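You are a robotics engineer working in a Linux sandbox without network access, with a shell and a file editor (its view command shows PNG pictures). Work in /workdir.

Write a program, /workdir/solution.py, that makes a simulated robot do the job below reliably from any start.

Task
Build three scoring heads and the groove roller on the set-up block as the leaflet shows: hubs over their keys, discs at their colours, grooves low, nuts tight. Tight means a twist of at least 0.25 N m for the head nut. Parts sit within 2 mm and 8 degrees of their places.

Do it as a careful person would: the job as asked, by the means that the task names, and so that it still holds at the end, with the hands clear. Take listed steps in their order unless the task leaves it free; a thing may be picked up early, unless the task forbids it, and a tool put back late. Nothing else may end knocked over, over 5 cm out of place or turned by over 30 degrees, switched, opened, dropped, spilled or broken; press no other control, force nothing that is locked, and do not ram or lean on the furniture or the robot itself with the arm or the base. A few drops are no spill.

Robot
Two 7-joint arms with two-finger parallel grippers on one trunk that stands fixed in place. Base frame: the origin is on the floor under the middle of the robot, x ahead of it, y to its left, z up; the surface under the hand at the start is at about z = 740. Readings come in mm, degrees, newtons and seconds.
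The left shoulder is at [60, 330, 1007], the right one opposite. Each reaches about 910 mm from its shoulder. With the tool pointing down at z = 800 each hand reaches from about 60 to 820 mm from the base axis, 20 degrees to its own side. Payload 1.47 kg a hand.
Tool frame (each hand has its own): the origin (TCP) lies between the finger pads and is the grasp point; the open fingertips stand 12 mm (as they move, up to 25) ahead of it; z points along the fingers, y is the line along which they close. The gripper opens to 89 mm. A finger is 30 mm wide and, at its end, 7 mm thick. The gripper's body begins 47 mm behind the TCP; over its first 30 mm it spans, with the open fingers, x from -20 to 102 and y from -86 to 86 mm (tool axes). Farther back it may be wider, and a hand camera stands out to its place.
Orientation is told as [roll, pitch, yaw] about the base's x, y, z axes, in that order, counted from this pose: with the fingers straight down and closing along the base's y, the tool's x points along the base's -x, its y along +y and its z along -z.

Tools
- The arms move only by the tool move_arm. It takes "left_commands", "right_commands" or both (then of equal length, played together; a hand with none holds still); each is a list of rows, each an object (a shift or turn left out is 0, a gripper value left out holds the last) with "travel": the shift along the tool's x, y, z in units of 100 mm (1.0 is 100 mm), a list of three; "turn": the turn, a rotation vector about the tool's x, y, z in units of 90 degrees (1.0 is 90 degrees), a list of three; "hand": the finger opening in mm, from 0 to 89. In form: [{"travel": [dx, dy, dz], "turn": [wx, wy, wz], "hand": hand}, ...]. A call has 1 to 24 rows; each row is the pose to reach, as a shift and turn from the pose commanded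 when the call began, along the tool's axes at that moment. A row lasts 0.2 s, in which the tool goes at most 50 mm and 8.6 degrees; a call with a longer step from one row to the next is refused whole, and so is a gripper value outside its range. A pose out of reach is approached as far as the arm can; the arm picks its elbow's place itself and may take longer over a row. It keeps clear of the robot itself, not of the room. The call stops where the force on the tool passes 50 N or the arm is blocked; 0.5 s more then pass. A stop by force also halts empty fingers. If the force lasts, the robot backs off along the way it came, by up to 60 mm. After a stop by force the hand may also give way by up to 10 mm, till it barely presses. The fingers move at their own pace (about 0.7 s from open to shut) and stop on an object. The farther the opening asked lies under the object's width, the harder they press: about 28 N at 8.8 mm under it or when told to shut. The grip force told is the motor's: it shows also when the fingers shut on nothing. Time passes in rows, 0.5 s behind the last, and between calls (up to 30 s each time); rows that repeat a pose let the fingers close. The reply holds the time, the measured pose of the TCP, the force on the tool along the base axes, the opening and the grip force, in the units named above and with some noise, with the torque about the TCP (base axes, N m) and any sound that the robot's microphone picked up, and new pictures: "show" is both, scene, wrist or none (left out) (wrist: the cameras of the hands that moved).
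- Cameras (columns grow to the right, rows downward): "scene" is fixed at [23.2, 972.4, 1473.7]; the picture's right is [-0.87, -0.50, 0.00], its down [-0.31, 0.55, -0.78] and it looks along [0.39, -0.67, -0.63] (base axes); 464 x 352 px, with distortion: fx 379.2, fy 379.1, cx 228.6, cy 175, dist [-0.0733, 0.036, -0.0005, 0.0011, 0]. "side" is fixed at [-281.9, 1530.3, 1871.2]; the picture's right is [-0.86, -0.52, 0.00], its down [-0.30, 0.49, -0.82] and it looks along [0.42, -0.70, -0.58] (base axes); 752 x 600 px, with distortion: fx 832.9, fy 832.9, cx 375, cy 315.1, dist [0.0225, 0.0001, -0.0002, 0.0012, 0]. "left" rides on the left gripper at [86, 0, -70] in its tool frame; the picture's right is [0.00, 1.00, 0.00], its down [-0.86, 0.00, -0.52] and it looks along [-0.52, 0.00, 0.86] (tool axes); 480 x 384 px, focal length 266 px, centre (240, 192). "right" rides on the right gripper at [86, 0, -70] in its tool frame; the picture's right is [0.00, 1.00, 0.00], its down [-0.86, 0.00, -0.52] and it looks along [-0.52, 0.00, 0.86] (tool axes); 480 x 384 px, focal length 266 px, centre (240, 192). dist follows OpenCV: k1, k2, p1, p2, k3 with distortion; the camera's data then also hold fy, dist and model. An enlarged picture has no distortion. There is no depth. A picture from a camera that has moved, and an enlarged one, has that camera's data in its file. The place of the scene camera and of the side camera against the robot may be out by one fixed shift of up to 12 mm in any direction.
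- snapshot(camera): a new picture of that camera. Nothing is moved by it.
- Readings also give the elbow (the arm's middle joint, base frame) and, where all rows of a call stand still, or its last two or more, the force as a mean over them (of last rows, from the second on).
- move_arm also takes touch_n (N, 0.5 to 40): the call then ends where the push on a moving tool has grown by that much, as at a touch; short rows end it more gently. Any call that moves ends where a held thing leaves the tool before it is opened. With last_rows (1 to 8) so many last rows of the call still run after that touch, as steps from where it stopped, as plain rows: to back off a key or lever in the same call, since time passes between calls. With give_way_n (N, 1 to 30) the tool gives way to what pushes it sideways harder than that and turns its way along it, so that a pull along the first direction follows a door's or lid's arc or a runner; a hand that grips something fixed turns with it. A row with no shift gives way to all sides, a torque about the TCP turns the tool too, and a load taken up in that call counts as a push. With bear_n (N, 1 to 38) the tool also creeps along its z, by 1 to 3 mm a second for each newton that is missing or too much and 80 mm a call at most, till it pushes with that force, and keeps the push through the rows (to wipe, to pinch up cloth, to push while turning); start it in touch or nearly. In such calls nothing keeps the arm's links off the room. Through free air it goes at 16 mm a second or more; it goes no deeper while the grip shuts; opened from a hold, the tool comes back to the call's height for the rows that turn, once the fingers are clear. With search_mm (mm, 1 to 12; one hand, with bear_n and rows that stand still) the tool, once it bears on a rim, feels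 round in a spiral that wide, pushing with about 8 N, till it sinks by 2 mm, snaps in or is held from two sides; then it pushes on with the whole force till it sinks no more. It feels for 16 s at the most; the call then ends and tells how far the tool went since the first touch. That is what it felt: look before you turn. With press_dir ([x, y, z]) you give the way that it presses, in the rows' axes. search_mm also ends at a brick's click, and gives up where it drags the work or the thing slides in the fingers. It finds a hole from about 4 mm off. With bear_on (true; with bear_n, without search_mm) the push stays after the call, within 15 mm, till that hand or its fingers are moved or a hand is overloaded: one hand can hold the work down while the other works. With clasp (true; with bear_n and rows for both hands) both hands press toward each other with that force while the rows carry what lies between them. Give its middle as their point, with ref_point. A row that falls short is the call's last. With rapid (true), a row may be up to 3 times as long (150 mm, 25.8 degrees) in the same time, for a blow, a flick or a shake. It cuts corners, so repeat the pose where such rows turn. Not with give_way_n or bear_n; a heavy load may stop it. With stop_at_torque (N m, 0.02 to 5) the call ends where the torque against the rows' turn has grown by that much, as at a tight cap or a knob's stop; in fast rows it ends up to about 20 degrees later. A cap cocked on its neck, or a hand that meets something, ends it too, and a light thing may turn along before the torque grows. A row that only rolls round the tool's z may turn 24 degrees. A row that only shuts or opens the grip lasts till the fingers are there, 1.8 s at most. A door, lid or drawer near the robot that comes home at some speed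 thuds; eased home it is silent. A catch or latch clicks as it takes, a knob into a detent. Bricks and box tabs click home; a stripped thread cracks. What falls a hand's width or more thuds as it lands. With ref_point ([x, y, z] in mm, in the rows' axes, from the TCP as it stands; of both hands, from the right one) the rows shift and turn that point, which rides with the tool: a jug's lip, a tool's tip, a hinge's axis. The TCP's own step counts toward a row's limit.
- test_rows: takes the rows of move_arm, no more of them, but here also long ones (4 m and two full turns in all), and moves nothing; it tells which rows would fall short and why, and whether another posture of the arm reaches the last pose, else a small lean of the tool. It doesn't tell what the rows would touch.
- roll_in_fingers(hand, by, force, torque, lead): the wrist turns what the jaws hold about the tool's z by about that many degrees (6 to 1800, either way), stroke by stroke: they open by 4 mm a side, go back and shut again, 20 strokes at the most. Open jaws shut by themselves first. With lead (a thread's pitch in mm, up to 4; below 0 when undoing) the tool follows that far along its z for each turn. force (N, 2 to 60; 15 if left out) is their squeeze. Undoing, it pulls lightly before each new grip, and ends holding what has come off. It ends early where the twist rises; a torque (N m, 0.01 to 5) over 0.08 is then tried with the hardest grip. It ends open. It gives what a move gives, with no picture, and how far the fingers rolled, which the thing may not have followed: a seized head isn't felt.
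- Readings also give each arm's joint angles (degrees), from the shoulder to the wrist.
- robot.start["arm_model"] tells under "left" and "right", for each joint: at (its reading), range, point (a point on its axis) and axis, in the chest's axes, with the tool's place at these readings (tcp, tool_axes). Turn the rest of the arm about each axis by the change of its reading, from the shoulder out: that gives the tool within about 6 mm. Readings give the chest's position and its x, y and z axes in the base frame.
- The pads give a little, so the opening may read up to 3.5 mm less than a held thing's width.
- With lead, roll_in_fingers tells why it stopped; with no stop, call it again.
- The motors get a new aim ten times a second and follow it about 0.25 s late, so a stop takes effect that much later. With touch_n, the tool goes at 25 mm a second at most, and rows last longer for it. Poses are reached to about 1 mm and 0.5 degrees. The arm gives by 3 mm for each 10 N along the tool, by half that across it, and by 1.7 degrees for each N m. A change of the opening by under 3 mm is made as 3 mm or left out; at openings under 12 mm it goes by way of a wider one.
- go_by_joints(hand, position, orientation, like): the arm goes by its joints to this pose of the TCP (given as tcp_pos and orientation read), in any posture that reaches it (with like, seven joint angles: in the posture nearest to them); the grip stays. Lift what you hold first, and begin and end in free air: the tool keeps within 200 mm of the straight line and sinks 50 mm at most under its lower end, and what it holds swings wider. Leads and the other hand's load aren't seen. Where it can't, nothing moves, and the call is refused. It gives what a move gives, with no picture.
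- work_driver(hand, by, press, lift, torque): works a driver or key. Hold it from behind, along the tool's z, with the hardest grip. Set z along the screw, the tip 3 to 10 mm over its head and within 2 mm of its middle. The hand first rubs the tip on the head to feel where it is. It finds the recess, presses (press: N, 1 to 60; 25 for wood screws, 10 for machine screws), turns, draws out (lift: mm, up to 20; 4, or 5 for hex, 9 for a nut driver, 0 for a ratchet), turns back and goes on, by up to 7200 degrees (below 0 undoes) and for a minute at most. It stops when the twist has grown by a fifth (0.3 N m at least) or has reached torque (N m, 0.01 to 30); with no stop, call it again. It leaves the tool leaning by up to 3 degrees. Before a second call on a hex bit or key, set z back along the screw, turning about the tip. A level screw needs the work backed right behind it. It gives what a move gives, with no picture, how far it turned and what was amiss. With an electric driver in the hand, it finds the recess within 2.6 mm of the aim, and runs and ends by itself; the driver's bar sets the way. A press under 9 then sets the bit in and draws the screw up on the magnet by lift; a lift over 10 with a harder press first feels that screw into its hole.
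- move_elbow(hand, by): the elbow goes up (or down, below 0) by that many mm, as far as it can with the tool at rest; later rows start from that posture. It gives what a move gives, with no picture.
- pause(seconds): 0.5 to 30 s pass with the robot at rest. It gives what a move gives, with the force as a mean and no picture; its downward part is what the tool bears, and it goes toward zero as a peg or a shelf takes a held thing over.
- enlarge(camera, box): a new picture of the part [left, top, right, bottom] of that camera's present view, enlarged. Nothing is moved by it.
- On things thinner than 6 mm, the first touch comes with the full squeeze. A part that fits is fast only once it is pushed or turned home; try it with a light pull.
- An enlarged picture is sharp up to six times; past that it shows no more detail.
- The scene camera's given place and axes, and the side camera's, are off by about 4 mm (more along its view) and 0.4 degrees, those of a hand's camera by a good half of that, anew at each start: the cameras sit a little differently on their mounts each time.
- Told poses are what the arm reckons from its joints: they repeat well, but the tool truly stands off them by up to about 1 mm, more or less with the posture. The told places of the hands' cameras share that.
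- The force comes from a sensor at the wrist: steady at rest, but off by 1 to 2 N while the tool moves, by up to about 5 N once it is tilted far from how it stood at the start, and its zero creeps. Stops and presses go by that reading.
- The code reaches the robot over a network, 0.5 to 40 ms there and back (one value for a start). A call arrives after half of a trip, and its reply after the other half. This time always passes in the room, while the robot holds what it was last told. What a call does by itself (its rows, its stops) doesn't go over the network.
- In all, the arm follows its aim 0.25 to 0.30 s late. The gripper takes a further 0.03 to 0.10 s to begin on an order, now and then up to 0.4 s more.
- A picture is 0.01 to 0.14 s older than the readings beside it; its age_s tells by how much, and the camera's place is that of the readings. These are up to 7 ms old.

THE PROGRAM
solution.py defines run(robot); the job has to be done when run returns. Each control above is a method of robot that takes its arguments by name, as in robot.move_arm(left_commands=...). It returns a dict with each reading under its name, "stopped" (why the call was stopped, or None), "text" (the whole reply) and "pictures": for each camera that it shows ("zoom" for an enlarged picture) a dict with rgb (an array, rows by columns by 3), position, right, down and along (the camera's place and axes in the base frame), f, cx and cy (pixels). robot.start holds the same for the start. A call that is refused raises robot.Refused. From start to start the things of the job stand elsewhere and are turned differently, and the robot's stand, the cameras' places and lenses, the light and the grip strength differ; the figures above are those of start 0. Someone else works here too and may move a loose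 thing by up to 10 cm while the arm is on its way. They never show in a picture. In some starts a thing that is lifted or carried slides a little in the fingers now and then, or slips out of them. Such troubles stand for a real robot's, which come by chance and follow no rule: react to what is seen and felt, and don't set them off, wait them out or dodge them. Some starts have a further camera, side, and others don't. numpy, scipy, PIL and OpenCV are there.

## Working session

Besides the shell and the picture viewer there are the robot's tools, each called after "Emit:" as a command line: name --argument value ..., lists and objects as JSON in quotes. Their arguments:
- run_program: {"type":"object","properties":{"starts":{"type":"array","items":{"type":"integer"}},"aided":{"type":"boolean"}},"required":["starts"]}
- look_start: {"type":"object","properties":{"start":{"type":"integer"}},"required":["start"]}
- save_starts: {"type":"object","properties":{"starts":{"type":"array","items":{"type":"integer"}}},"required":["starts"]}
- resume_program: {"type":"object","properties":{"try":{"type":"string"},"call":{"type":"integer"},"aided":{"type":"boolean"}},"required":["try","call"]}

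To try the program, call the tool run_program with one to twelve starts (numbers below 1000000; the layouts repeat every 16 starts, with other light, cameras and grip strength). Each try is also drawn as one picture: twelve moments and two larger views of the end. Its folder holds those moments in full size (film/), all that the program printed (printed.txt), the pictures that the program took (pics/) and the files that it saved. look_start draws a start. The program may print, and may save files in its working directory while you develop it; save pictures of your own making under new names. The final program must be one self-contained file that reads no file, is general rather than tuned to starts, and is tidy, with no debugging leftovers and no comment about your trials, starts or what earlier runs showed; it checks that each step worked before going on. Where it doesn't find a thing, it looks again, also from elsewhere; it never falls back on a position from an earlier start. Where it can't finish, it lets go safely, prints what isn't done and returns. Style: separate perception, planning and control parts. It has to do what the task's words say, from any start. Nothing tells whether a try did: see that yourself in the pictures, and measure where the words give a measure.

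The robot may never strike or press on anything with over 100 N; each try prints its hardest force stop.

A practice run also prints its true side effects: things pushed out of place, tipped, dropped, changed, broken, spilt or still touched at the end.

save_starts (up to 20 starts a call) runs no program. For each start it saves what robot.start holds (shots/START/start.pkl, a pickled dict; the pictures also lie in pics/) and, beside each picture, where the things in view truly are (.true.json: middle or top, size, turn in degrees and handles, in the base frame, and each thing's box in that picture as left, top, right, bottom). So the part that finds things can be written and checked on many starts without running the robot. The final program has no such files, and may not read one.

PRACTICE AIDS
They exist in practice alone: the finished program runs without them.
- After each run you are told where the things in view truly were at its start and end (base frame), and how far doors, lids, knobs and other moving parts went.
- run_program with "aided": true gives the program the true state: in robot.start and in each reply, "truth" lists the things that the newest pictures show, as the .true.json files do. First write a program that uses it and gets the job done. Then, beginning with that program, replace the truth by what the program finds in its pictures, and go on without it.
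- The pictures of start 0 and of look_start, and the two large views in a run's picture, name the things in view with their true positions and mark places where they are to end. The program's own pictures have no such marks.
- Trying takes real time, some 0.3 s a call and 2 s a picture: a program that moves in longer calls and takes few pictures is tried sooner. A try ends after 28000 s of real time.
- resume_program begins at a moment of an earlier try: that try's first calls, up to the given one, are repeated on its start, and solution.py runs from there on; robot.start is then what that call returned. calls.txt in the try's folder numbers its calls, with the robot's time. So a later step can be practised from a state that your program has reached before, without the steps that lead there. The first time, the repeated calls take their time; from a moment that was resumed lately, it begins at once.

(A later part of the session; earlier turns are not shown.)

```bash
cd /workdir && ls && cat build.sh && wc -l src/*.py && cat src/a_head.py src/c_planning.py
```

```text
build.sh
dev
pics
runs
shots
solution.py
src
start0
#!/bin/bash
cd /workdir; cat src/[a-y]_*.py "$@" > solution.py; python3 -B -c "compile(open('solution.py').read(),'s','exec')"
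  190 src/a_head.py
  387 src/b_perception.py
  492 src/c_planning.py
  124 src/d_control.py
  559 src/e_job.py
 1752 total
"""Builds three scoring heads and the groove roller on the set-up block.

The hand cameras find the block and the parts by their circular edges. The left arm fits
the parts in the leaflet's order; the right arm brings it what lies out of its reach.

Lengths are in mm, angles in degrees, forces in N, all in the robot's base frame.
A pose is [x, y, z, roll, pitch, yaw]; its yaw is not wrapped, as it follows the wrist joint.
"""

import contextlib
import itertools
from dataclasses import dataclass, field

import cv2
import numpy as np
from scipy.ndimage import minimum_filter1d, uniform_filter1d
from scipy.optimize import least_squares
from scipy.sparse.csgraph import dijkstra
from scipy.spatial.transform import Rotation

UP = np.array([0.0, 0.0, 1.0])


class Setback(Exception):
    """A step did not work out; it may be tried again after a fresh look."""


class Unreachable(Setback):
    """A hand cannot get to a pose."""


class Impasse(Exception):
    """The job cannot be carried on."""


# ======================================================================================
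# The things of the job and the gripper
# ======================================================================================

@dataclass(frozen=True)
class Shape:
    """A turned part. Heights are counted from its top face, upward."""

    height: float
    radius: float
    edges: tuple            # circles that show in a picture: (radius, height, weight)
    solids: tuple           # tubes that hide what is behind them: (low, high, inner, outer)
    grip_width: float = 0   # its diameter where the fingers hold it
    grip_depth: float = 0   # how far under its top the fingertips go
    fine_edges: tuple = ()  # further circles that show only in a close-up
    matt: bool = False      # so dull that only its silhouette shows
    shoulder: float = 0     # how far over its foot the parts that go on it rest

    @property
    def approach_opening(self):
        return self.grip_width + 12

    @property
    def clearance(self):
        """How high it is carried over things, so that it does not catch on them if it slides in the fingers."""
        return np.clip(self.grip_depth, 6, 16)

    @property
    def extent(self):
        """The radius of a close-up that holds all of it."""
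        return max(self.radius, self.height / 1.6)

    @property
    def thin(self):
        """So thin that it swings between the pads at the least push."""
        return self.height < 5

    def rims(self, axis):
        """Points around its tubes' ends, from its top, when its axis points this way."""
        rings = [outer * heading(np.arange(0, 360, 20)) + height * UP
                 for low, high, _, outer in self.solids for height in (low, high)]
        return np.concatenate(rings) @ frame_about(axis).T


PEG = Shape(25, 12.7, ((10.7, 0, 1), (12.7, -2, 1)), ((-25, -2, 0, 12.7), (-2, 0, 0, 10.7)))
HUB = Shape(28, 25.4, ((12.9, -0.5, 1), (15.5, 0, 0.8), (25.45, -18.7, 0.7)),
            ((-28, -18.7, 12.9, 25.4), (-18.7, -18.1, 12.9, 24.8), (-18.1, -3, 12.9, 16.65), (-3, -1.5, 12.9, 16),
             (-1.5, -0.5, 12.9, 15.4), (-0.5, 0, 13.3, 15.4)), 33.3, 15,
            ((24.85, -18.1, 0.7), (25.45, -27.35, 0.6)), shoulder=10)
WASHER = Shape(3.3, 32.15, ((16.8, 0, 1), (32.15, 0, 1), (32.15, -3.3, 1), (16.8, -3.3, 0.5)),
               ((-3.3, 0, 16.8, 32.15),), 64.5, 6.5, matt=True)
DISC = Shape(2.4, 34.5, ((16.85, 0, 1), (34.55, -1.1, 1)), ((-2.4, 0, 16.85, 33),), 69, 5.5)
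NUT = Shape(8, 25.4, ((16.9, 0, 1), (25.4, -0.4, 1)), ((-8, 0, 16.9, 24.9),), 50.8, 6.5)
SLEEVE = Shape(66, 19.8, ((12.85, 0, 1), (14.5, 0, 0.5), (15.7, -1.3, 0.7), (19.65, -53.7, 0.6)),
               ((-66, -53.7, 12.9, 19.5), (-53.7, -1.3, 12.9, 15.7), (-1.3, 0, 12.9, 14.5)), 31.4, 28, shoulder=12.7)
ROLLER = Shape(40, 33.3, ((15.95, -0.85, 1), (28.8, 0, 1), (33, -7, 0.7)),
               ((-40, -36, 16, 29.6), (-36, -8.55, 16, 33.28), (-8.55, -7, 16, 33), (-7, -0.85, 16, 29.6),
                (-0.85, 0, 16.8, 28.8)), 66.6, 28,
               ((16.8, 0, 0.7), (29.6, -0.85, 0.7), (33.3, -8.55, 0.7), (33.3, -25.7, 0.7)))
COLLAR = Shape(12.7, 21, ((16.05, -0.5, 1), (21.05, -0.5, 1), (21.05, -12.2, 0.7), (16.05, -12.2, 0.7)),
               ((-12.7, 0, 16.5, 20.5),), 42, 10.5)


@dataclass(frozen=True)
class Kind:
    name: str
    shape: Shape
    count: int
    raised: bool = False    # laid out on a wooden boss, not on the bare bench
    colour: str = None

    def laid_out_top(self, bench_z):
        return bench_z + BOSS_HEIGHT * self.raised + self.shape.height


COLOURS = ("yellow", "red", "blue")
KINDS = {kind.name: kind for kind in (
    Kind("hub", HUB, 3),
    Kind("washer", WASHER, 6, raised=True),
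    *(Kind(f"{colour} disc", DISC, 1, raised=True, colour=colour) for colour in COLOURS),
    Kind("nut", NUT, 3, raised=True),
    Kind("sleeve", SLEEVE, 1),
    Kind("roller", ROLLER, 1),
    Kind("collar", COLLAR, 1),
)}

NOMINAL_BENCH_Z = 740
BOSS_HEIGHT = 17
BOSS_RADIUS = 22
BLOCK_HEIGHT = 14
PEG_SPACING = 94
LABEL_SPACING = 98
LABEL_TO_PEG = 42
SHORT_PEG, TALL_PEG = 25, 52
TALL_PEG_PLACE = (94, -47)      # behind and left of the middle peg
THREAD_LEAD = 1.5
NUT_TORQUE = 0.35               # N m, with a margin over the 0.25 asked for

FINGERS_DOWN = np.diag([-1.0, 1.0, -1.0])
FULL_OPENING = 89
PAD_HALF_WIDTH = 14.5
CAMERA_PLACE = np.array([86.0, 0.0, -70.0])
CAMERA_AXES = np.array([[0, 1, 0], [-0.856, 0, -0.517], [-0.517, 0, 0.856]])


def tool_axes(pose):
    """The tool's x, y and z as columns, for one pose or many."""
    return Rotation.from_euler("xyz", np.asarray(pose)[..., 3:], degrees=True).as_matrix() @ FINGERS_DOWN


def tip_reach(opening):
    """How far the fingertips stand ahead of the TCP."""
    return np.interp(opening, [15, 32, 42, 51, 65, 69, 75, 89], [25.5, 24.9, 24.1, 22.8, 19.9, 19, 17.3, 12.2])


def finger_corners(opening):
    """The corners of both fingers in the tool frame: [finger, tip or root, corner, xyz]."""
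    inner = opening / 2
    tip = [(x, y, tip_reach(opening)) for x in (-PAD_HALF_WIDTH, PAD_HALF_WIDTH) for y in (inner + 1, inner + 8)]
    root = [(x, y, -47) for x in (-PAD_HALF_WIDTH, PAD_HALF_WIDTH) for y in (inner + 2, inner + 26)]
    return np.array([tip, root]) * np.array([[1, 1, 1], [1, -1, 1]])[:, None, None]


def unit(vector):
    return vector / np.linalg.norm(vector, axis=-1, keepdims=True)


def heading(angle):
    """The level unit vector at this angle from the base's x."""
    angle = np.radians(angle)
    return np.stack([np.cos(angle), np.sin(angle), np.zeros_like(angle)], -1)


def direction_of(vector):
    return np.degrees(np.arctan2(vector[..., 1], vector[..., 0]))


def wrap(angle):
    return (angle + 180) % 360 - 180


def apart(a, b):
    """The level distance between places."""
    return np.linalg.norm(np.asarray(a)[..., :2] - np.asarray(b)[..., :2], axis=-1)


def lean_of(axis):
    return np.degrees(np.arccos(np.clip(axis[2], -1, 1)))


def frame_about(axis):
    """The base's axes, as columns, after the shortest turn that lays z along the given axis."""
    return Rotation.from_rotvec(lean_of(axis) * heading(direction_of(axis) + 90), degrees=True).as_matrix()


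# ======================================================================================
# Planning
# ======================================================================================

@dataclass(eq=False)
class Part:
    """A part as last seen."""

    kind: Kind
    top: np.ndarray
    axis: np.ndarray = field(default_factory=UP.copy)
    keyway: float = None    # of a hub: the direction of its keyway, were it stood upright
    on_boss: bool = False

    def lies_low(self):
        """Whether it is a thin ring with no room under its edge for the fingertips."""
        return self.kind.shape.thin and not self.on_boss

    def lowest_z(self):
        return self.top[2] + self.kind.shape.rims(self.axis)[:, 2].min()

    def bulk(self):
        """The top and the radius of an upright cylinder around it."""
        rims = self.top + self.kind.shape.rims(self.axis)
        middle = self.top - self.axis * self.kind.shape.height / 2
        return np.r_[middle[:2], rims[:, 2].max()], apart(rims, middle).max()


@dataclass(eq=False)
class Peg:
    """A peg of the block with the parts fitted on it so far."""

    name: str
    top: np.ndarray
    length: float
    fitted: list = field(default_factory=list)
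    tight: bool = False

    def takes_next(self, kind):
        return not any(part.kind is kind for part in self.fitted[-1:])

    def entry_z(self):
        """The height at which the next part meets the peg, or the hub or sleeve that sits on it."""
        return self.fitted[0].top[2] if self.fitted else self.top[2]

    def seat(self, shape):
        """Where the top of the next part comes to lie."""
        below = self.fitted[0].kind.shape.shoulder if self.fitted else 0
        below += sum(part.kind.shape.height for part in self.fitted[1:])
        return self.top + (below + shape.height - self.length) * UP

    def has_caught(self, part):
        """Whether a part lies over this peg, home or not."""
        return apart(part.top, self.top) < 6 and lean_of(part.axis) < 20

    def is_home(self, part):
        seat = self.seat(part.kind.shape)
        return apart(part.top, seat) < 2.5 and abs(part.top[2] - seat[2]) < 1.8 and lean_of(part.axis) < 3


class Bench:
    """What is known of the workplace, and how high it is built up at each spot."""

    CLUTTER_HEIGHT = 25
    LEAFLET_SLOPE = 2.5
    LEAFLET_HEIGHT = 280

    def __init__(self):
        self.grid = Grid((100, -900), (1200, 1000), 3)
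        self.z = NOMINAL_BENCH_Z
        self.middle = None      # the middle one of the short pegs
        self.front = 180.0      # the direction in which the block's labels and keys face
        self.pegs = {}
        self.parts = []
        self.bosses = []
        self.lost = []          # parts that are no longer where they were last seen
        self.shunned = []       # poses that a hand did not get to
        self.colours = {}       # of the bench's top, as each hand's camera shows it
        self.bare = np.zeros(self.grid.shape, bool)

    def count(self, kind):
        """How many loose parts of a kind are known."""
        return sum(part.kind is kind for part in self.parts)

    def beside_block(self, behind, left, height=0):
        """A place counted from the foot of the middle peg."""
        return np.r_[self.middle[:2], self.z + height] - behind * heading(self.front) - left * heading(self.front + 90)

    def block_offsets(self, places):
        """How far places are behind and left of the middle peg."""
        offsets = np.asarray(places)[..., :2] - self.middle[:2]
        return -offsets @ heading(self.front)[:2], -offsets @ heading(self.front + 90)[:2]

    def on_block(self, places, margin=0):
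        behind, left = self.block_offsets(places)
        return (np.abs(behind - 41) < 93 + margin) & (np.abs(left) < 135 + margin)

    def supports(self, place):
        """The heights at which a part may rest flat at a place."""
        return self.z + np.array([BLOCK_HEIGHT] if self.on_block(place) else [0, BOSS_HEIGHT])

    def leaflets(self):
        """The cells beyond the block where no bench shows: leaflets on their stands, and the wall."""
        covered = ~self.bare & (self.block_offsets(self.grid.xy)[0] > 131)
        return cv2.morphologyEx(covered.astype(np.uint8), cv2.MORPH_OPEN, np.ones((31, 31), np.uint8)) > 0

    def leaflet_heights(self):
        depth = np.cumsum(self.leaflets(), axis=0) * self.grid.cell
        return np.float32(self.z + np.minimum(self.LEAFLET_SLOPE * depth, self.LEAFLET_HEIGHT))

    def standing(self, without=()):
        """The top and radius of each peg and part, but for the pegs and parts given."""
        pegs = [peg for peg in self.pegs.values() if peg not in without]
        parts = [part for part in self.parts if part not in without] + [part for peg in pegs for part in peg.fitted]
        return [(peg.top, PEG.radius) for peg in pegs] + [part.bulk() for part in parts]

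    def near_way(self, start, goal):
        """The taller parts that stand so near a way that they would block it if someone had shifted them."""
        way = np.linspace(start, goal, 20)
        return [part for part in self.parts if not part.kind.raised and apart(part.top, way).min() < 190]

    def way_out(self, part):
        """The level shift that frees a part from the rings that overhang it."""
        shift = np.zeros(3)
        for peg in self.pegs.values():
            above = [other for other in peg.fitted if other.top[2] > part.lowest_z() + 5]
            overhang = max((other.kind.shape.radius for other in above), default=0)
            overlap = overhang + part.kind.shape.radius + 3 - apart(part.top, peg.top)
            if overhang and overlap > 0 and not peg.has_caught(part):
                shift += min(overlap, 15) * heading(direction_of(part.top - peg.top))
        return shift

    def free_spots(self, room):
        """The cells with this much bare bench all around."""
        free = self.bare & ~self.on_block(self.grid.xy)
        for top, radius in self.standing():
            free &= apart(self.grid.xy, top) > radius + 10
        free = cv2.medianBlur(free.astype(np.uint8), 3)
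        return self.grid.xy[cv2.distanceTransform(free, cv2.DIST_L2, 5) * self.grid.cell > room]

    def heights(self, without=(), clutter=True, margin=6):
        """The height map, with a margin around everything."""
        if self.middle is None:
            return np.full(self.grid.shape, self.z + 100, np.float32)
        heights = self.leaflet_heights()
        if clutter:
            heights = np.maximum(heights, self.z + self.CLUTTER_HEIGHT * ~self.bare)
        heights[self.on_block(self.grid.xy)] = self.z + BLOCK_HEIGHT
        for top, radius in self.standing(without) + [(top, BOSS_RADIUS) for top in self.bosses]:
            under = apart(self.grid.xy, top) < radius
            heights[under] = np.maximum(heights[under], top[2])
        return cv2.dilate(heights.astype(np.float32), self.grid.brush(margin))

    def grip_heights(self, without=()):
        """The height map for choosing a grip: close around the parts, but wider around the leaflets than routes go."""
        leaflets = cv2.dilate(self.leaflet_heights(), self.grid.brush(9))
        return np.maximum(self.heights(without, clutter=False, margin=3), leaflets)

    def misgivings(self, poses):
        """The extra cost of poses that are like those that did not work out."""
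        return sum(10 * np.exp(-(apart(poses, pose) / 50) ** 2 - (wrap(poses[..., 5] - pose[5]) / 30) ** 2)
< truncated lines 369-413 >
...ft, turn @ self.tool, np.stack(points, 1), np.stack(axes, 1)

    def solve(self, poses):
        """The joint angles for rows of poses, and by how much each pose is missed."""
        goal = tool_axes(poses)
        wrist = poses[:, :3] - self.WRIST_TO_TCP * goal[:, :, 2]
        joints = np.tile([0, 30, 0, 100, 0, 50, 0.0], (len(poses), 1))
        joints[:, 0] = -self.sign * self.bearing(wrist)
        joints[:, 6] = self.sign * (poses[:, 5] - self.middle_yaw(wrist))
        for _ in range(18):
            tcp, tool, points, axes = self.forward(joints)
            twist = Rotation.from_matrix(goal @ tool.transpose(0, 2, 1)).as_rotvec()
            miss = np.hstack([poses[:, :3] - tcp, 300 * twist])
            jacobian = np.concatenate([np.cross(axes, tcp[:, None] - points), 300 * axes], 2)
            jacobian[:, 2] = 0
            normal = jacobian @ jacobian.transpose(0, 2, 1) + 30 * np.eye(7)
            step = np.linalg.solve(normal, jacobian @ miss[..., None])[..., 0]
            joints += np.degrees(step * np.minimum(1, 0.3 / (np.abs(step).max(1, keepdims=True) + 1e-9)))
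            joints[:, 3] = np.clip(joints[:, 3], 30, 178)
        return joints, np.linalg.norm(miss, axis=1)

    def strain(self, poses, limit=1.0):
        """How near each pose takes the arm to its limits: 0 at ease, infinite past them."""
        joints, miss = self.solve(poses.reshape(-1, 6))
        nearness = np.stack([(50 - joints[:, 3]) / 17, (joints[:, 3] - 135) / 20, (30 - joints[:, 5]) / 20,
                             (joints[:, 5] - 95) / 10, (np.abs(joints[:, 6]) - 155) / 14])
        strain = (np.maximum(nearness, 0) ** 2).sum(0)
        return np.where((miss < 1) & (nearness.max(0) < limit), strain, np.inf).reshape(poses.shape[:-1])


def box_points(xs, ys, zs):
    return np.stack(np.meshgrid(xs, ys, zs), -1).reshape(-1, 3)


def gripper_points(opening):
    """Points on the outside of the gripper, in the tool frame."""
    tips, roots = np.moveaxis(finger_corners(opening), 1, 0)
    fingers = np.linspace(tips, roots, 6).reshape(-1, 3)
    knuckles = box_points([-20, 0, 20], np.linspace(-1, 1, 9) * (42 + opening / 2), [-47, -77])
    camera = box_points(np.linspace(40, 102, 4), np.linspace(-45, 45, 5), [-47, -90])
    wrist = np.concatenate([55 * heading(np.arange(0, 360, 30)) + z * UP for z in (-110, -180, -250)])
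    return np.concatenate([fingers, fingers * [0, 1, 1], knuckles, camera, wrist])


def placed(poses, points):
    """Where points of the tool frame are at each pose: [..., point, xyz]."""
    axes = tool_axes(poses.reshape(-1, 6)).reshape(*poses.shape[:-1], 3, 3)
    return poses[..., None, :3] + points @ np.swapaxes(axes, -1, -2)


def headroom(grid, heights, poses, points):
    """For each pose, the least height of the points over the height map."""
    places = placed(poses, points)
    return (places[..., 2] - grid.read(heights, places)).min(-1)


def pose_with(point_in_tool, place, angles):
    """The poses with these [roll, pitch, yaw] that put a point of the tool frame at a place."""
    poses = np.concatenate([np.zeros(angles.shape), angles], -1).astype(float)
    axes = tool_axes(poses.reshape(-1, 6)).reshape(*poses.shape[:-1], 3, 3)
    poses[..., :3] = place - (axes @ np.asarray(point_in_tool)[..., None])[..., 0]
    return poses


def raised(poses, by):
    return poses + np.r_[0, 0, by, 0, 0, 0]


def angle_choices(arm, place, pitches):
    """The [roll, pitch, yaw] to choose from at a place: [pitch, yaw, angle]."""
    return np.stack(np.broadcast_arrays(0.0, np.array(pitches)[:, None], yaw_choices(arm, place)), -1)


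@dataclass
class Hold:
    """How a part lies in a hand: its top, axis and keyway in the tool frame."""

    part: Part
    top: np.ndarray
    axis: np.ndarray
    keyway: np.ndarray = None

    def poses(self, top, yaws, axis=UP):
        """The poses that hold the part with its top at a place; the yaws are those it would have upright."""
        x, y, z = FINGERS_DOWN @ self.axis
        upright = np.stack(np.broadcast_arrays(np.degrees(np.arctan2(y, z)), -np.degrees(np.arcsin(x)), yaws), -1)
        turned = Rotation.from_matrix(frame_about(axis)) * Rotation.from_euler("xyz", upright, degrees=True)
        return pose_with(self.top, top, upright + wrap(turned.as_euler("xyz", degrees=True) - upright))

    def grasps(self, yaws):
        """The poses that take the part where it is, with the fingertips no lower than what it rests on."""
        part = self.part
        poses = self.poses(part.top, yaws, part.axis)
        if not part.on_boss:
            tips = placed(poses, finger_corners(part.kind.shape.grip_width)[:, 0].reshape(-1, 3))
            poses[..., 2] += np.maximum(part.lowest_z() - 0.7 - tips[..., 2].min(-1), 0)
        return poses

    def keyway_at_yaw_zero(self):
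        return direction_of(tool_axes(self.poses(self.part.top, 0.0)) @ self.keyway)

    def points(self):
        """Points on the part's outside, in the tool frame."""
        rims = self.part.kind.shape.rims(self.axis)
        return self.top + np.concatenate([rims, (rims + np.outer(rims @ self.axis, self.axis)) / 2])


def intended_hold(part, pitch):
    """The hold with the tool pitched so far; the further it is, the nearer the pads' lower corners are to the axis.

    A ring that lies low is taken with those corners alone, as level fingertips ride up over it.
    """
    shape = part.kind.shape
    axis = tool_axes([0, 0, 0, 0, pitch, 0]).T @ UP
    crossing = -13.8 * np.sign(pitch) if part.lies_low() else np.clip(-0.35 * pitch, -11, 11)
    corner_drop = (PAD_HALF_WIDTH - abs(crossing)) * abs(axis[0])
    return Hold(part, [crossing, 0, tip_reach(shape.grip_width)] + (shape.grip_depth - corner_drop) * axis, axis)


def stance_costs(arm, bench, heights, shape, poses, lift):
    """What it costs to stand at each pose with the fingers open around a shape, coming down from so far above."""
    points = gripper_points(shape.approach_opening)
    room = headroom(bench.grid, heights, poses, points[points[:, 2] < -10])
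    tips = placed(poses, points[points[:, 2] >= -10])
    clutter = cv2.blur(np.float32(~bench.bare), (3, 3))
    on_clutter = (tips[..., 2] < bench.z + 10) * bench.grid.read(clutter, tips)
    cost = np.maximum(15 - room, 0) / 5 + 3 * on_clutter.max(-1) + 30 * on_clutter.mean(-1) + np.abs(poses[:, 3]) / 3
    possible = (room > 0) & (tips[..., 2] > bench.grid.read(heights, tips) - 1).all(-1) & (np.abs(poses[:, 3]) < 25)
    cost[~possible] = np.inf
    if possible.any():
        cost[possible] += arm.strain(np.stack([poses[possible], raised(poses[possible], lift)])).max(0)
    return cost + bench.misgivings(poses)


def yaw_choices(arm, place):
    return arm.middle_yaw(place) + np.arange(-175, 176, 5)


@dataclass
class Carry:
    """A way to take a part from where it is to a goal."""

    cost: float
    hold: Hold
    pick_yaw: float
    goal: np.ndarray
    goal_yaw: float


def plan_carry(arm, bench, part, goals, pitches, peg=None):
    """The best way to take the part to one of the goals (tops, the preferred ones first), or None."""
    heights = bench.grip_heights((part,))
    shape, pick_yaws = part.kind.shape, yaw_choices(arm, part.top)
    pitches = [pitch for pitch in pitches if pitch or not part.lies_low()]
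    holds = [intended_hold(part, pitch) for pitch in pitches]
    picks = [stance_costs(arm, bench, heights, shape, hold.grasps(pick_yaws), 60) + abs(pitch) / 8
             for hold, pitch in zip(holds, pitches)]
    best = None
    for hold, pick in sorted(zip(holds, picks), key=lambda choice: choice[1].min()):
        for rank, goal in enumerate(goals):
            if pick.min() + rank / 4 >= (best.cost if best else np.inf):
                break
            goal_yaws = yaw_choices(arm, goal)
            lift = peg.entry_z() + shape.height + 10 - goal[2] if peg else 40
            turns = goal_yaws - pick_yaws[:, None]
            release = raised(hold.poses(goal, goal_yaws), (lift - 12 if peg else 4) * shape.thin)
            place = stance_costs(arm, bench, heights, shape, release, lift)
            cost = pick[:, None] + place + np.abs(turns) / 90 + rank / 4
            if peg and shape is HUB:
                cost[np.abs(wrap(part.keyway + turns - bench.front)) > 2.51] = np.inf
            if peg:
                wanted = arm.bearing(goal) + (115 if shape is NUT else 25)
                cost += np.abs(goal_yaws - wanted) / (5 if shape is NUT else 60)
            i, j = np.unravel_index(cost.argmin(), cost.shape)
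            if cost[i, j] < (best.cost if best else np.inf):
                best = Carry(cost[i, j], hold, pick_yaws[i], goal, goal_yaws[j])
    return best


def plan_set_down_spots(bench, part, towards, arm):
    """Free places on the bench, within easy reach of an arm, on the part's way towards a place: its tops there."""
    spots = bench.free_spots(part.kind.shape.radius + 26)
    spots = spots[(np.abs(apart(spots, arm.shoulder) - 490) < 180) & (bench.block_offsets(spots)[0] < 110)]
    chosen = []
    for spot in spots[np.argsort(apart(spots, part.top) + apart(spots, towards))]:
        if len(chosen) < 12 and all(apart(spot, other) > 45 for other in chosen):
            chosen.append(np.r_[spot, bench.z + part.kind.shape.height])
    return chosen


def plan_view(arm, bench, place, distance, yaw, slant=28):
    """A pose from which the hand camera sees a place, with about this yaw.

    The slant is the angle between the line of sight and the fingers.
    """
    sight = CAMERA_PLACE + distance * np.array([-np.sin(np.radians(slant)), 0, np.cos(np.radians(slant))])
    poses = pose_with(sight, place, angle_choices(arm, place, [-30, -20, -10, 0, 15]))
    cost = arm.strain(poses) + bench.misgivings(poses) + np.abs(poses[..., 4]) / 15 + np.abs(poses[..., 5] - yaw) / 30
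    cost[headroom(bench.grid, bench.heights(), poses, gripper_points(FULL_OPENING)) < 15] = np.inf
    if np.isinf(cost.min()):
        raise Setback("no pose to look from")
    return poses.reshape(-1, 6)[cost.argmin()]


def plan_search(bench, near):
    """Where to look for a part, around a place and then all over the bench: (spot, turn of the wrist, slant).

    Steep looks find what stands or lies flat; slanting ones, from all sides, find the top of what has toppled.
    """
    near = np.r_[near[:2], bench.z]
    around = [near + 120 * heading(angle) for angle in range(0, 360, 60)]
    all_over = [bench.beside_block(behind, left) for behind in range(-150, 340, 120) for left in range(-540, 450, 120)
                if behind < 120 or left < -150]
    all_over.sort(key=lambda spot: apart(spot, near))
    steep, slanting = [(-150, 25)], [(turn, 42) for turn in (-60, 30, 120, -150)]
    rounds = ([near], steep + slanting), (around, steep + slanting), (all_over, steep + slanting[1::2])
    return [(spot + 12 * UP, turn, slant) for spots, looks in rounds for turn, slant in looks for spot in spots]


def between(start, goal, step=45.0, turn=8.0):
    """Evenly spaced poses that lead from start to goal."""
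    change = goal - start
    count = max(np.linalg.norm(change[:3]) / step, np.linalg.norm(change[3:]) / turn, 1)
    return start + change * np.linspace(0, 1, int(np.ceil(count)) + 1)[1:, None]


def plan_route(arm, bench, start, goal, points, clearance, lowest=0):
    """Corner poses from start to goal: up, across no higher than needed, and down."""
    heights = np.maximum(bench.heights(), lowest)
    middle = (start + goal) / 2
    inward = np.r_[-heading(arm.bearing(middle)), 0, 0, 0]
    sideways = np.r_[heading(arm.bearing(middle) + 90), 0, 0, 0]
    detours = [[middle + back * inward + side * sideways] for back in (0, 80, 180, -80) for side in (0, -100, 100)]
    for back, level in itertools.product((80, 180), (1, 0)):
        drawn_back = [end + back * np.r_[-heading(arm.bearing(end)), 0, 0, 0] for end in (start, goal)]
        detours.append([pose * [1, 1, 1, 1, level, 1] for pose in drawn_back])
    routes = []
    for detour in detours:
        corners = np.array([start, *detour, goal])
        path = np.concatenate([between(a, b, 10, 4) for a, b in zip(corners, corners[1:])])
        floor = (path[:, 2] - headroom(bench.grid, heights, path, points)).max() + clearance
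        corners[:, 2] = np.maximum(corners[:, 2], floor)
        corners = np.array([start, *corners, goal])
        effort = np.linalg.norm(np.diff(corners[:, :3], axis=0) * [1, 1, 3], axis=1).sum()
        routes.append((effort + 20 * len(detour), corners))
    for _, corners in sorted(routes, key=lambda route: route[0]):
        path = np.concatenate([between(a, b) for a, b in zip(corners, corners[1:])])
        within_reach = np.isfinite(arm.strain(path, limit=1.4))
        if within_reach[within_reach.argmax():].all():
            return corners[1:]
    raise Unreachable("no way there")


def least_harmful_path(arm, bench, radius, start, goal):
    """The level corners from start to goal between which a part that slipped would come to least harm."""
    lattice = Grid(np.minimum(start, goal) - 100, np.maximum(start, goal) + 100, 20).xy.reshape(-1, 2)
    reach = max(apart(start, arm.shoulder), apart(goal, arm.shoulder), 600)
    nodes = np.vstack([start, goal, lattice[apart(lattice, arm.shoulder) < reach]])
    lengths = apart(nodes[:, None], nodes)
    costs = np.zeros(lengths.shape)
    i, j = np.nonzero(lengths < 75)
    costs[i, j] = bench.grid.read(bench.harm(radius), np.linspace(nodes[i], nodes[j], 9)).mean(0) * lengths[i, j] + 4
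    onward = dijkstra(costs, indices=1, return_predecessors=True)[1]
    order = [0]
    while onward[order[-1]] >= 0:
        order.append(onward[order[-1]])
    return nodes[order]


def plan_low_route(arm, bench, hold, start, goal):
    """Poses that carry a part from start to goal close over the ground, so that it cannot fall far."""
    shape = hold.part.kind.shape
    corners = least_harmful_path(arm, bench, shape.radius, *placed(np.array([start, goal]), hold.top[None])[:, 0, :2])
    along = np.r_[0, np.cumsum(apart(corners[1:], corners[:-1]))]
    shares = np.linspace(0, 1, 2 + int(max(along[-1] / 10, np.linalg.norm(goal[3:] - start[3:]) / 5)))
    tops = np.stack([*(np.interp(shares * along[-1], along, corners[:, k]) for k in (0, 1)), 0 * shares], -1)
    poses = pose_with(hold.top, tops, start[3:] + np.outer(shares, goal[3:] - start[3:]))
    points = np.vstack([gripper_points(shape.grip_width), hold.points()])
    needed = poses[:, 2] - headroom(bench.grid, bench.heights(), poses, points) + shape.clearance
    steps_away = np.abs(np.subtract.outer(np.arange(len(poses)), np.arange(len(poses))))
    poses[:, 2] = (needed - 20 * np.maximum(steps_away - 1, 0)).max(1)
    within_reach = np.isfinite(arm.strain(poses, limit=1.4))
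    if len(corners) < 2 or not within_reach[within_reach.argmax():].all():
        return plan_route(arm, bench, start, goal, points, shape.clearance)
    return np.vstack([poses, goal])
```

```bash
cd /workdir && cat src/d_control.py
```

```text
# ======================================================================================
# Control
# ======================================================================================

class Hand:
    """One arm with its gripper and camera."""

    ROWS_PER_CALL = 20

    def __init__(self, robot, side):
        self.robot, self.side = robot, side
        self.arm = ArmModel(robot.start, side)
        self.mount = np.zeros(6)
        self.reply = robot.start
        self.calibrated = False
        self.hold = None

    def reading(self, name):
        return np.array(self.reply[f"{self.side}_{name}"], float)

    @property
    def pose(self):
        pose = np.r_[self.reading("tcp_pos"), self.reading("orientation")]
        rough_yaw = self.arm.middle_yaw(pose) + self.arm.sign * self.reading("joint angles")[6]
        pose[5] = rough_yaw + wrap(pose[5] - rough_yaw)
        return pose

    @property
    def opening(self):
        return float(self.reading("opening"))

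    @property
    def twist(self):
        """How far the upper arm is turned about itself, away from the posture that the plans count on."""
        return abs(self.reading("joint angles")[2])

    def play(self, poses, opening=None, **options):
        """Runs through the poses; returns why it was stopped, or None."""
        origin = self.pose
        for first in range(0, len(poses), self.ROWS_PER_CALL):
            batch, axes = poses[first:first + self.ROWS_PER_CALL], tool_axes(origin)
            shifts = (batch[:, :3] - origin[:3]) @ axes / 100
            turns = Rotation.from_matrix(axes.T @ tool_axes(batch)).as_rotvec(degrees=True) / 90
            rows = [{"travel": shift, "turn": turn} for shift, turn in zip(shifts.tolist(), turns.tolist())]
            if opening is not None:
                rows[0]["hand"] = float(np.clip(opening, 0, FULL_OPENING))
            self.reply = self.robot.move_arm(**{f"{self.side}_commands": rows}, **options)
            if self.reply["stopped"]:
                return self.reply["stopped"]
            origin = batch[-1]
        return None

    def shift(self, change, step=20.0, **options):
        """Moves straight by a change of pose; returns why it was stopped, or None."""
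        return self.play(between(self.pose, self.pose + change, step), **options)

    def move(self, corners, step=45.0, opening=None):
        """Moves through free air by way of the corner poses and makes sure of arriving."""
        corners = np.vstack([self.pose, corners])
        poses = np.concatenate([between(a, b, step) for a, b in zip(corners, corners[1:])])
        stopped = self.play(np.vstack([poses, poses[-1]]), opening)
        if stopped:
            raise Setback(stopped)
        miss = self.pose - corners[-1]
        if np.linalg.norm(miss[:3]) > 20 or np.abs(miss[3:]).max() > 4:
            raise Unreachable(f"the {self.side} hand fell short")

    def settle(self, pose, within=0.35):
        """Comes to a nearby pose as exactly as the arm can."""
        for _ in range(4):
            miss = np.abs(self.pose - pose)
            if np.hypot(*miss[:2]) < within and miss[2] < 2 * within and miss[3:].max() < 2 * within:
                break
            self.move(pose, step=10)

    def lower(self, by, step, force):
        """Goes straight down until the tool meets this force; returns how far short it stopped."""
        goal = self.pose[2] - by
        self.shift(np.r_[0, 0, -by, 0, 0, 0], step, touch_n=force)
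        return self.pose[2] - goal

    def is_holding(self):
        return -4 < self.opening - self.hold.part.kind.shape.grip_width < 2

    def check_grip(self):
        """Makes sure that the part is still between the fingers, and notes where that is."""
        part = self.hold.part
        part.top, part.axis = placed(self.pose, self.hold.top[None])[0], tool_axes(self.pose) @ self.hold.axis
        if not self.is_holding():
            raise Setback(f"the {part.kind.name} is not in the {self.side} hand")

    def raise_elbow(self):
        if self.twist > 30:
            self.reply = self.robot.move_elbow(hand=self.side, by=300)

    def untwist(self):
        """Turns the upper arm back by its joints. If the robot refuses, the arm still reaches most places."""
        with contextlib.suppress(self.robot.Refused):
            self.reply = self.robot.go_by_joints(hand=self.side, position=self.reading("tcp_pos").tolist(),
                                                 orientation=self.reading("orientation").tolist(),
                                                 like=self.arm.solve(self.pose[None])[0][0].tolist())

    def set_opening(self, opening):
        self.play(np.tile(self.pose, (3, 1)), opening)

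    def view(self, picture, calibrated=True):
        fingers = placed(self.pose, finger_corners(self.opening).reshape(-1, 3)).reshape(2, -1, 3)
        return View(picture, self.mount * calibrated, fingers)

    def look(self):
        return self.view(self.robot.snapshot(camera=self.side)["pictures"][self.side])

    def look_at(self, place, radius, calibrated=True):
        """An enlarged picture of the surroundings of a place."""
        sight = (place - self.pose[:3]) @ tool_axes(self.pose) - CAMERA_PLACE
        right, down, depth = CAMERA_AXES @ sight
        picture = self.robot.start["pictures"][self.side]
        size = np.array(picture["rgb"].shape[1::-1])
        half = size / size[1] * np.clip(picture["f"] * radius / depth, size[1] / 12, size[1] / 2)
        middle = np.clip(size / 2 + picture["f"] * np.array([right, down]) / depth, half, size - half)
        box = [int(round(edge)) for edge in (*(middle - half), *(middle + half))]
        return self.view(self.robot.enlarge(camera=self.side, box=box)["pictures"]["zoom"], calibrated)
```

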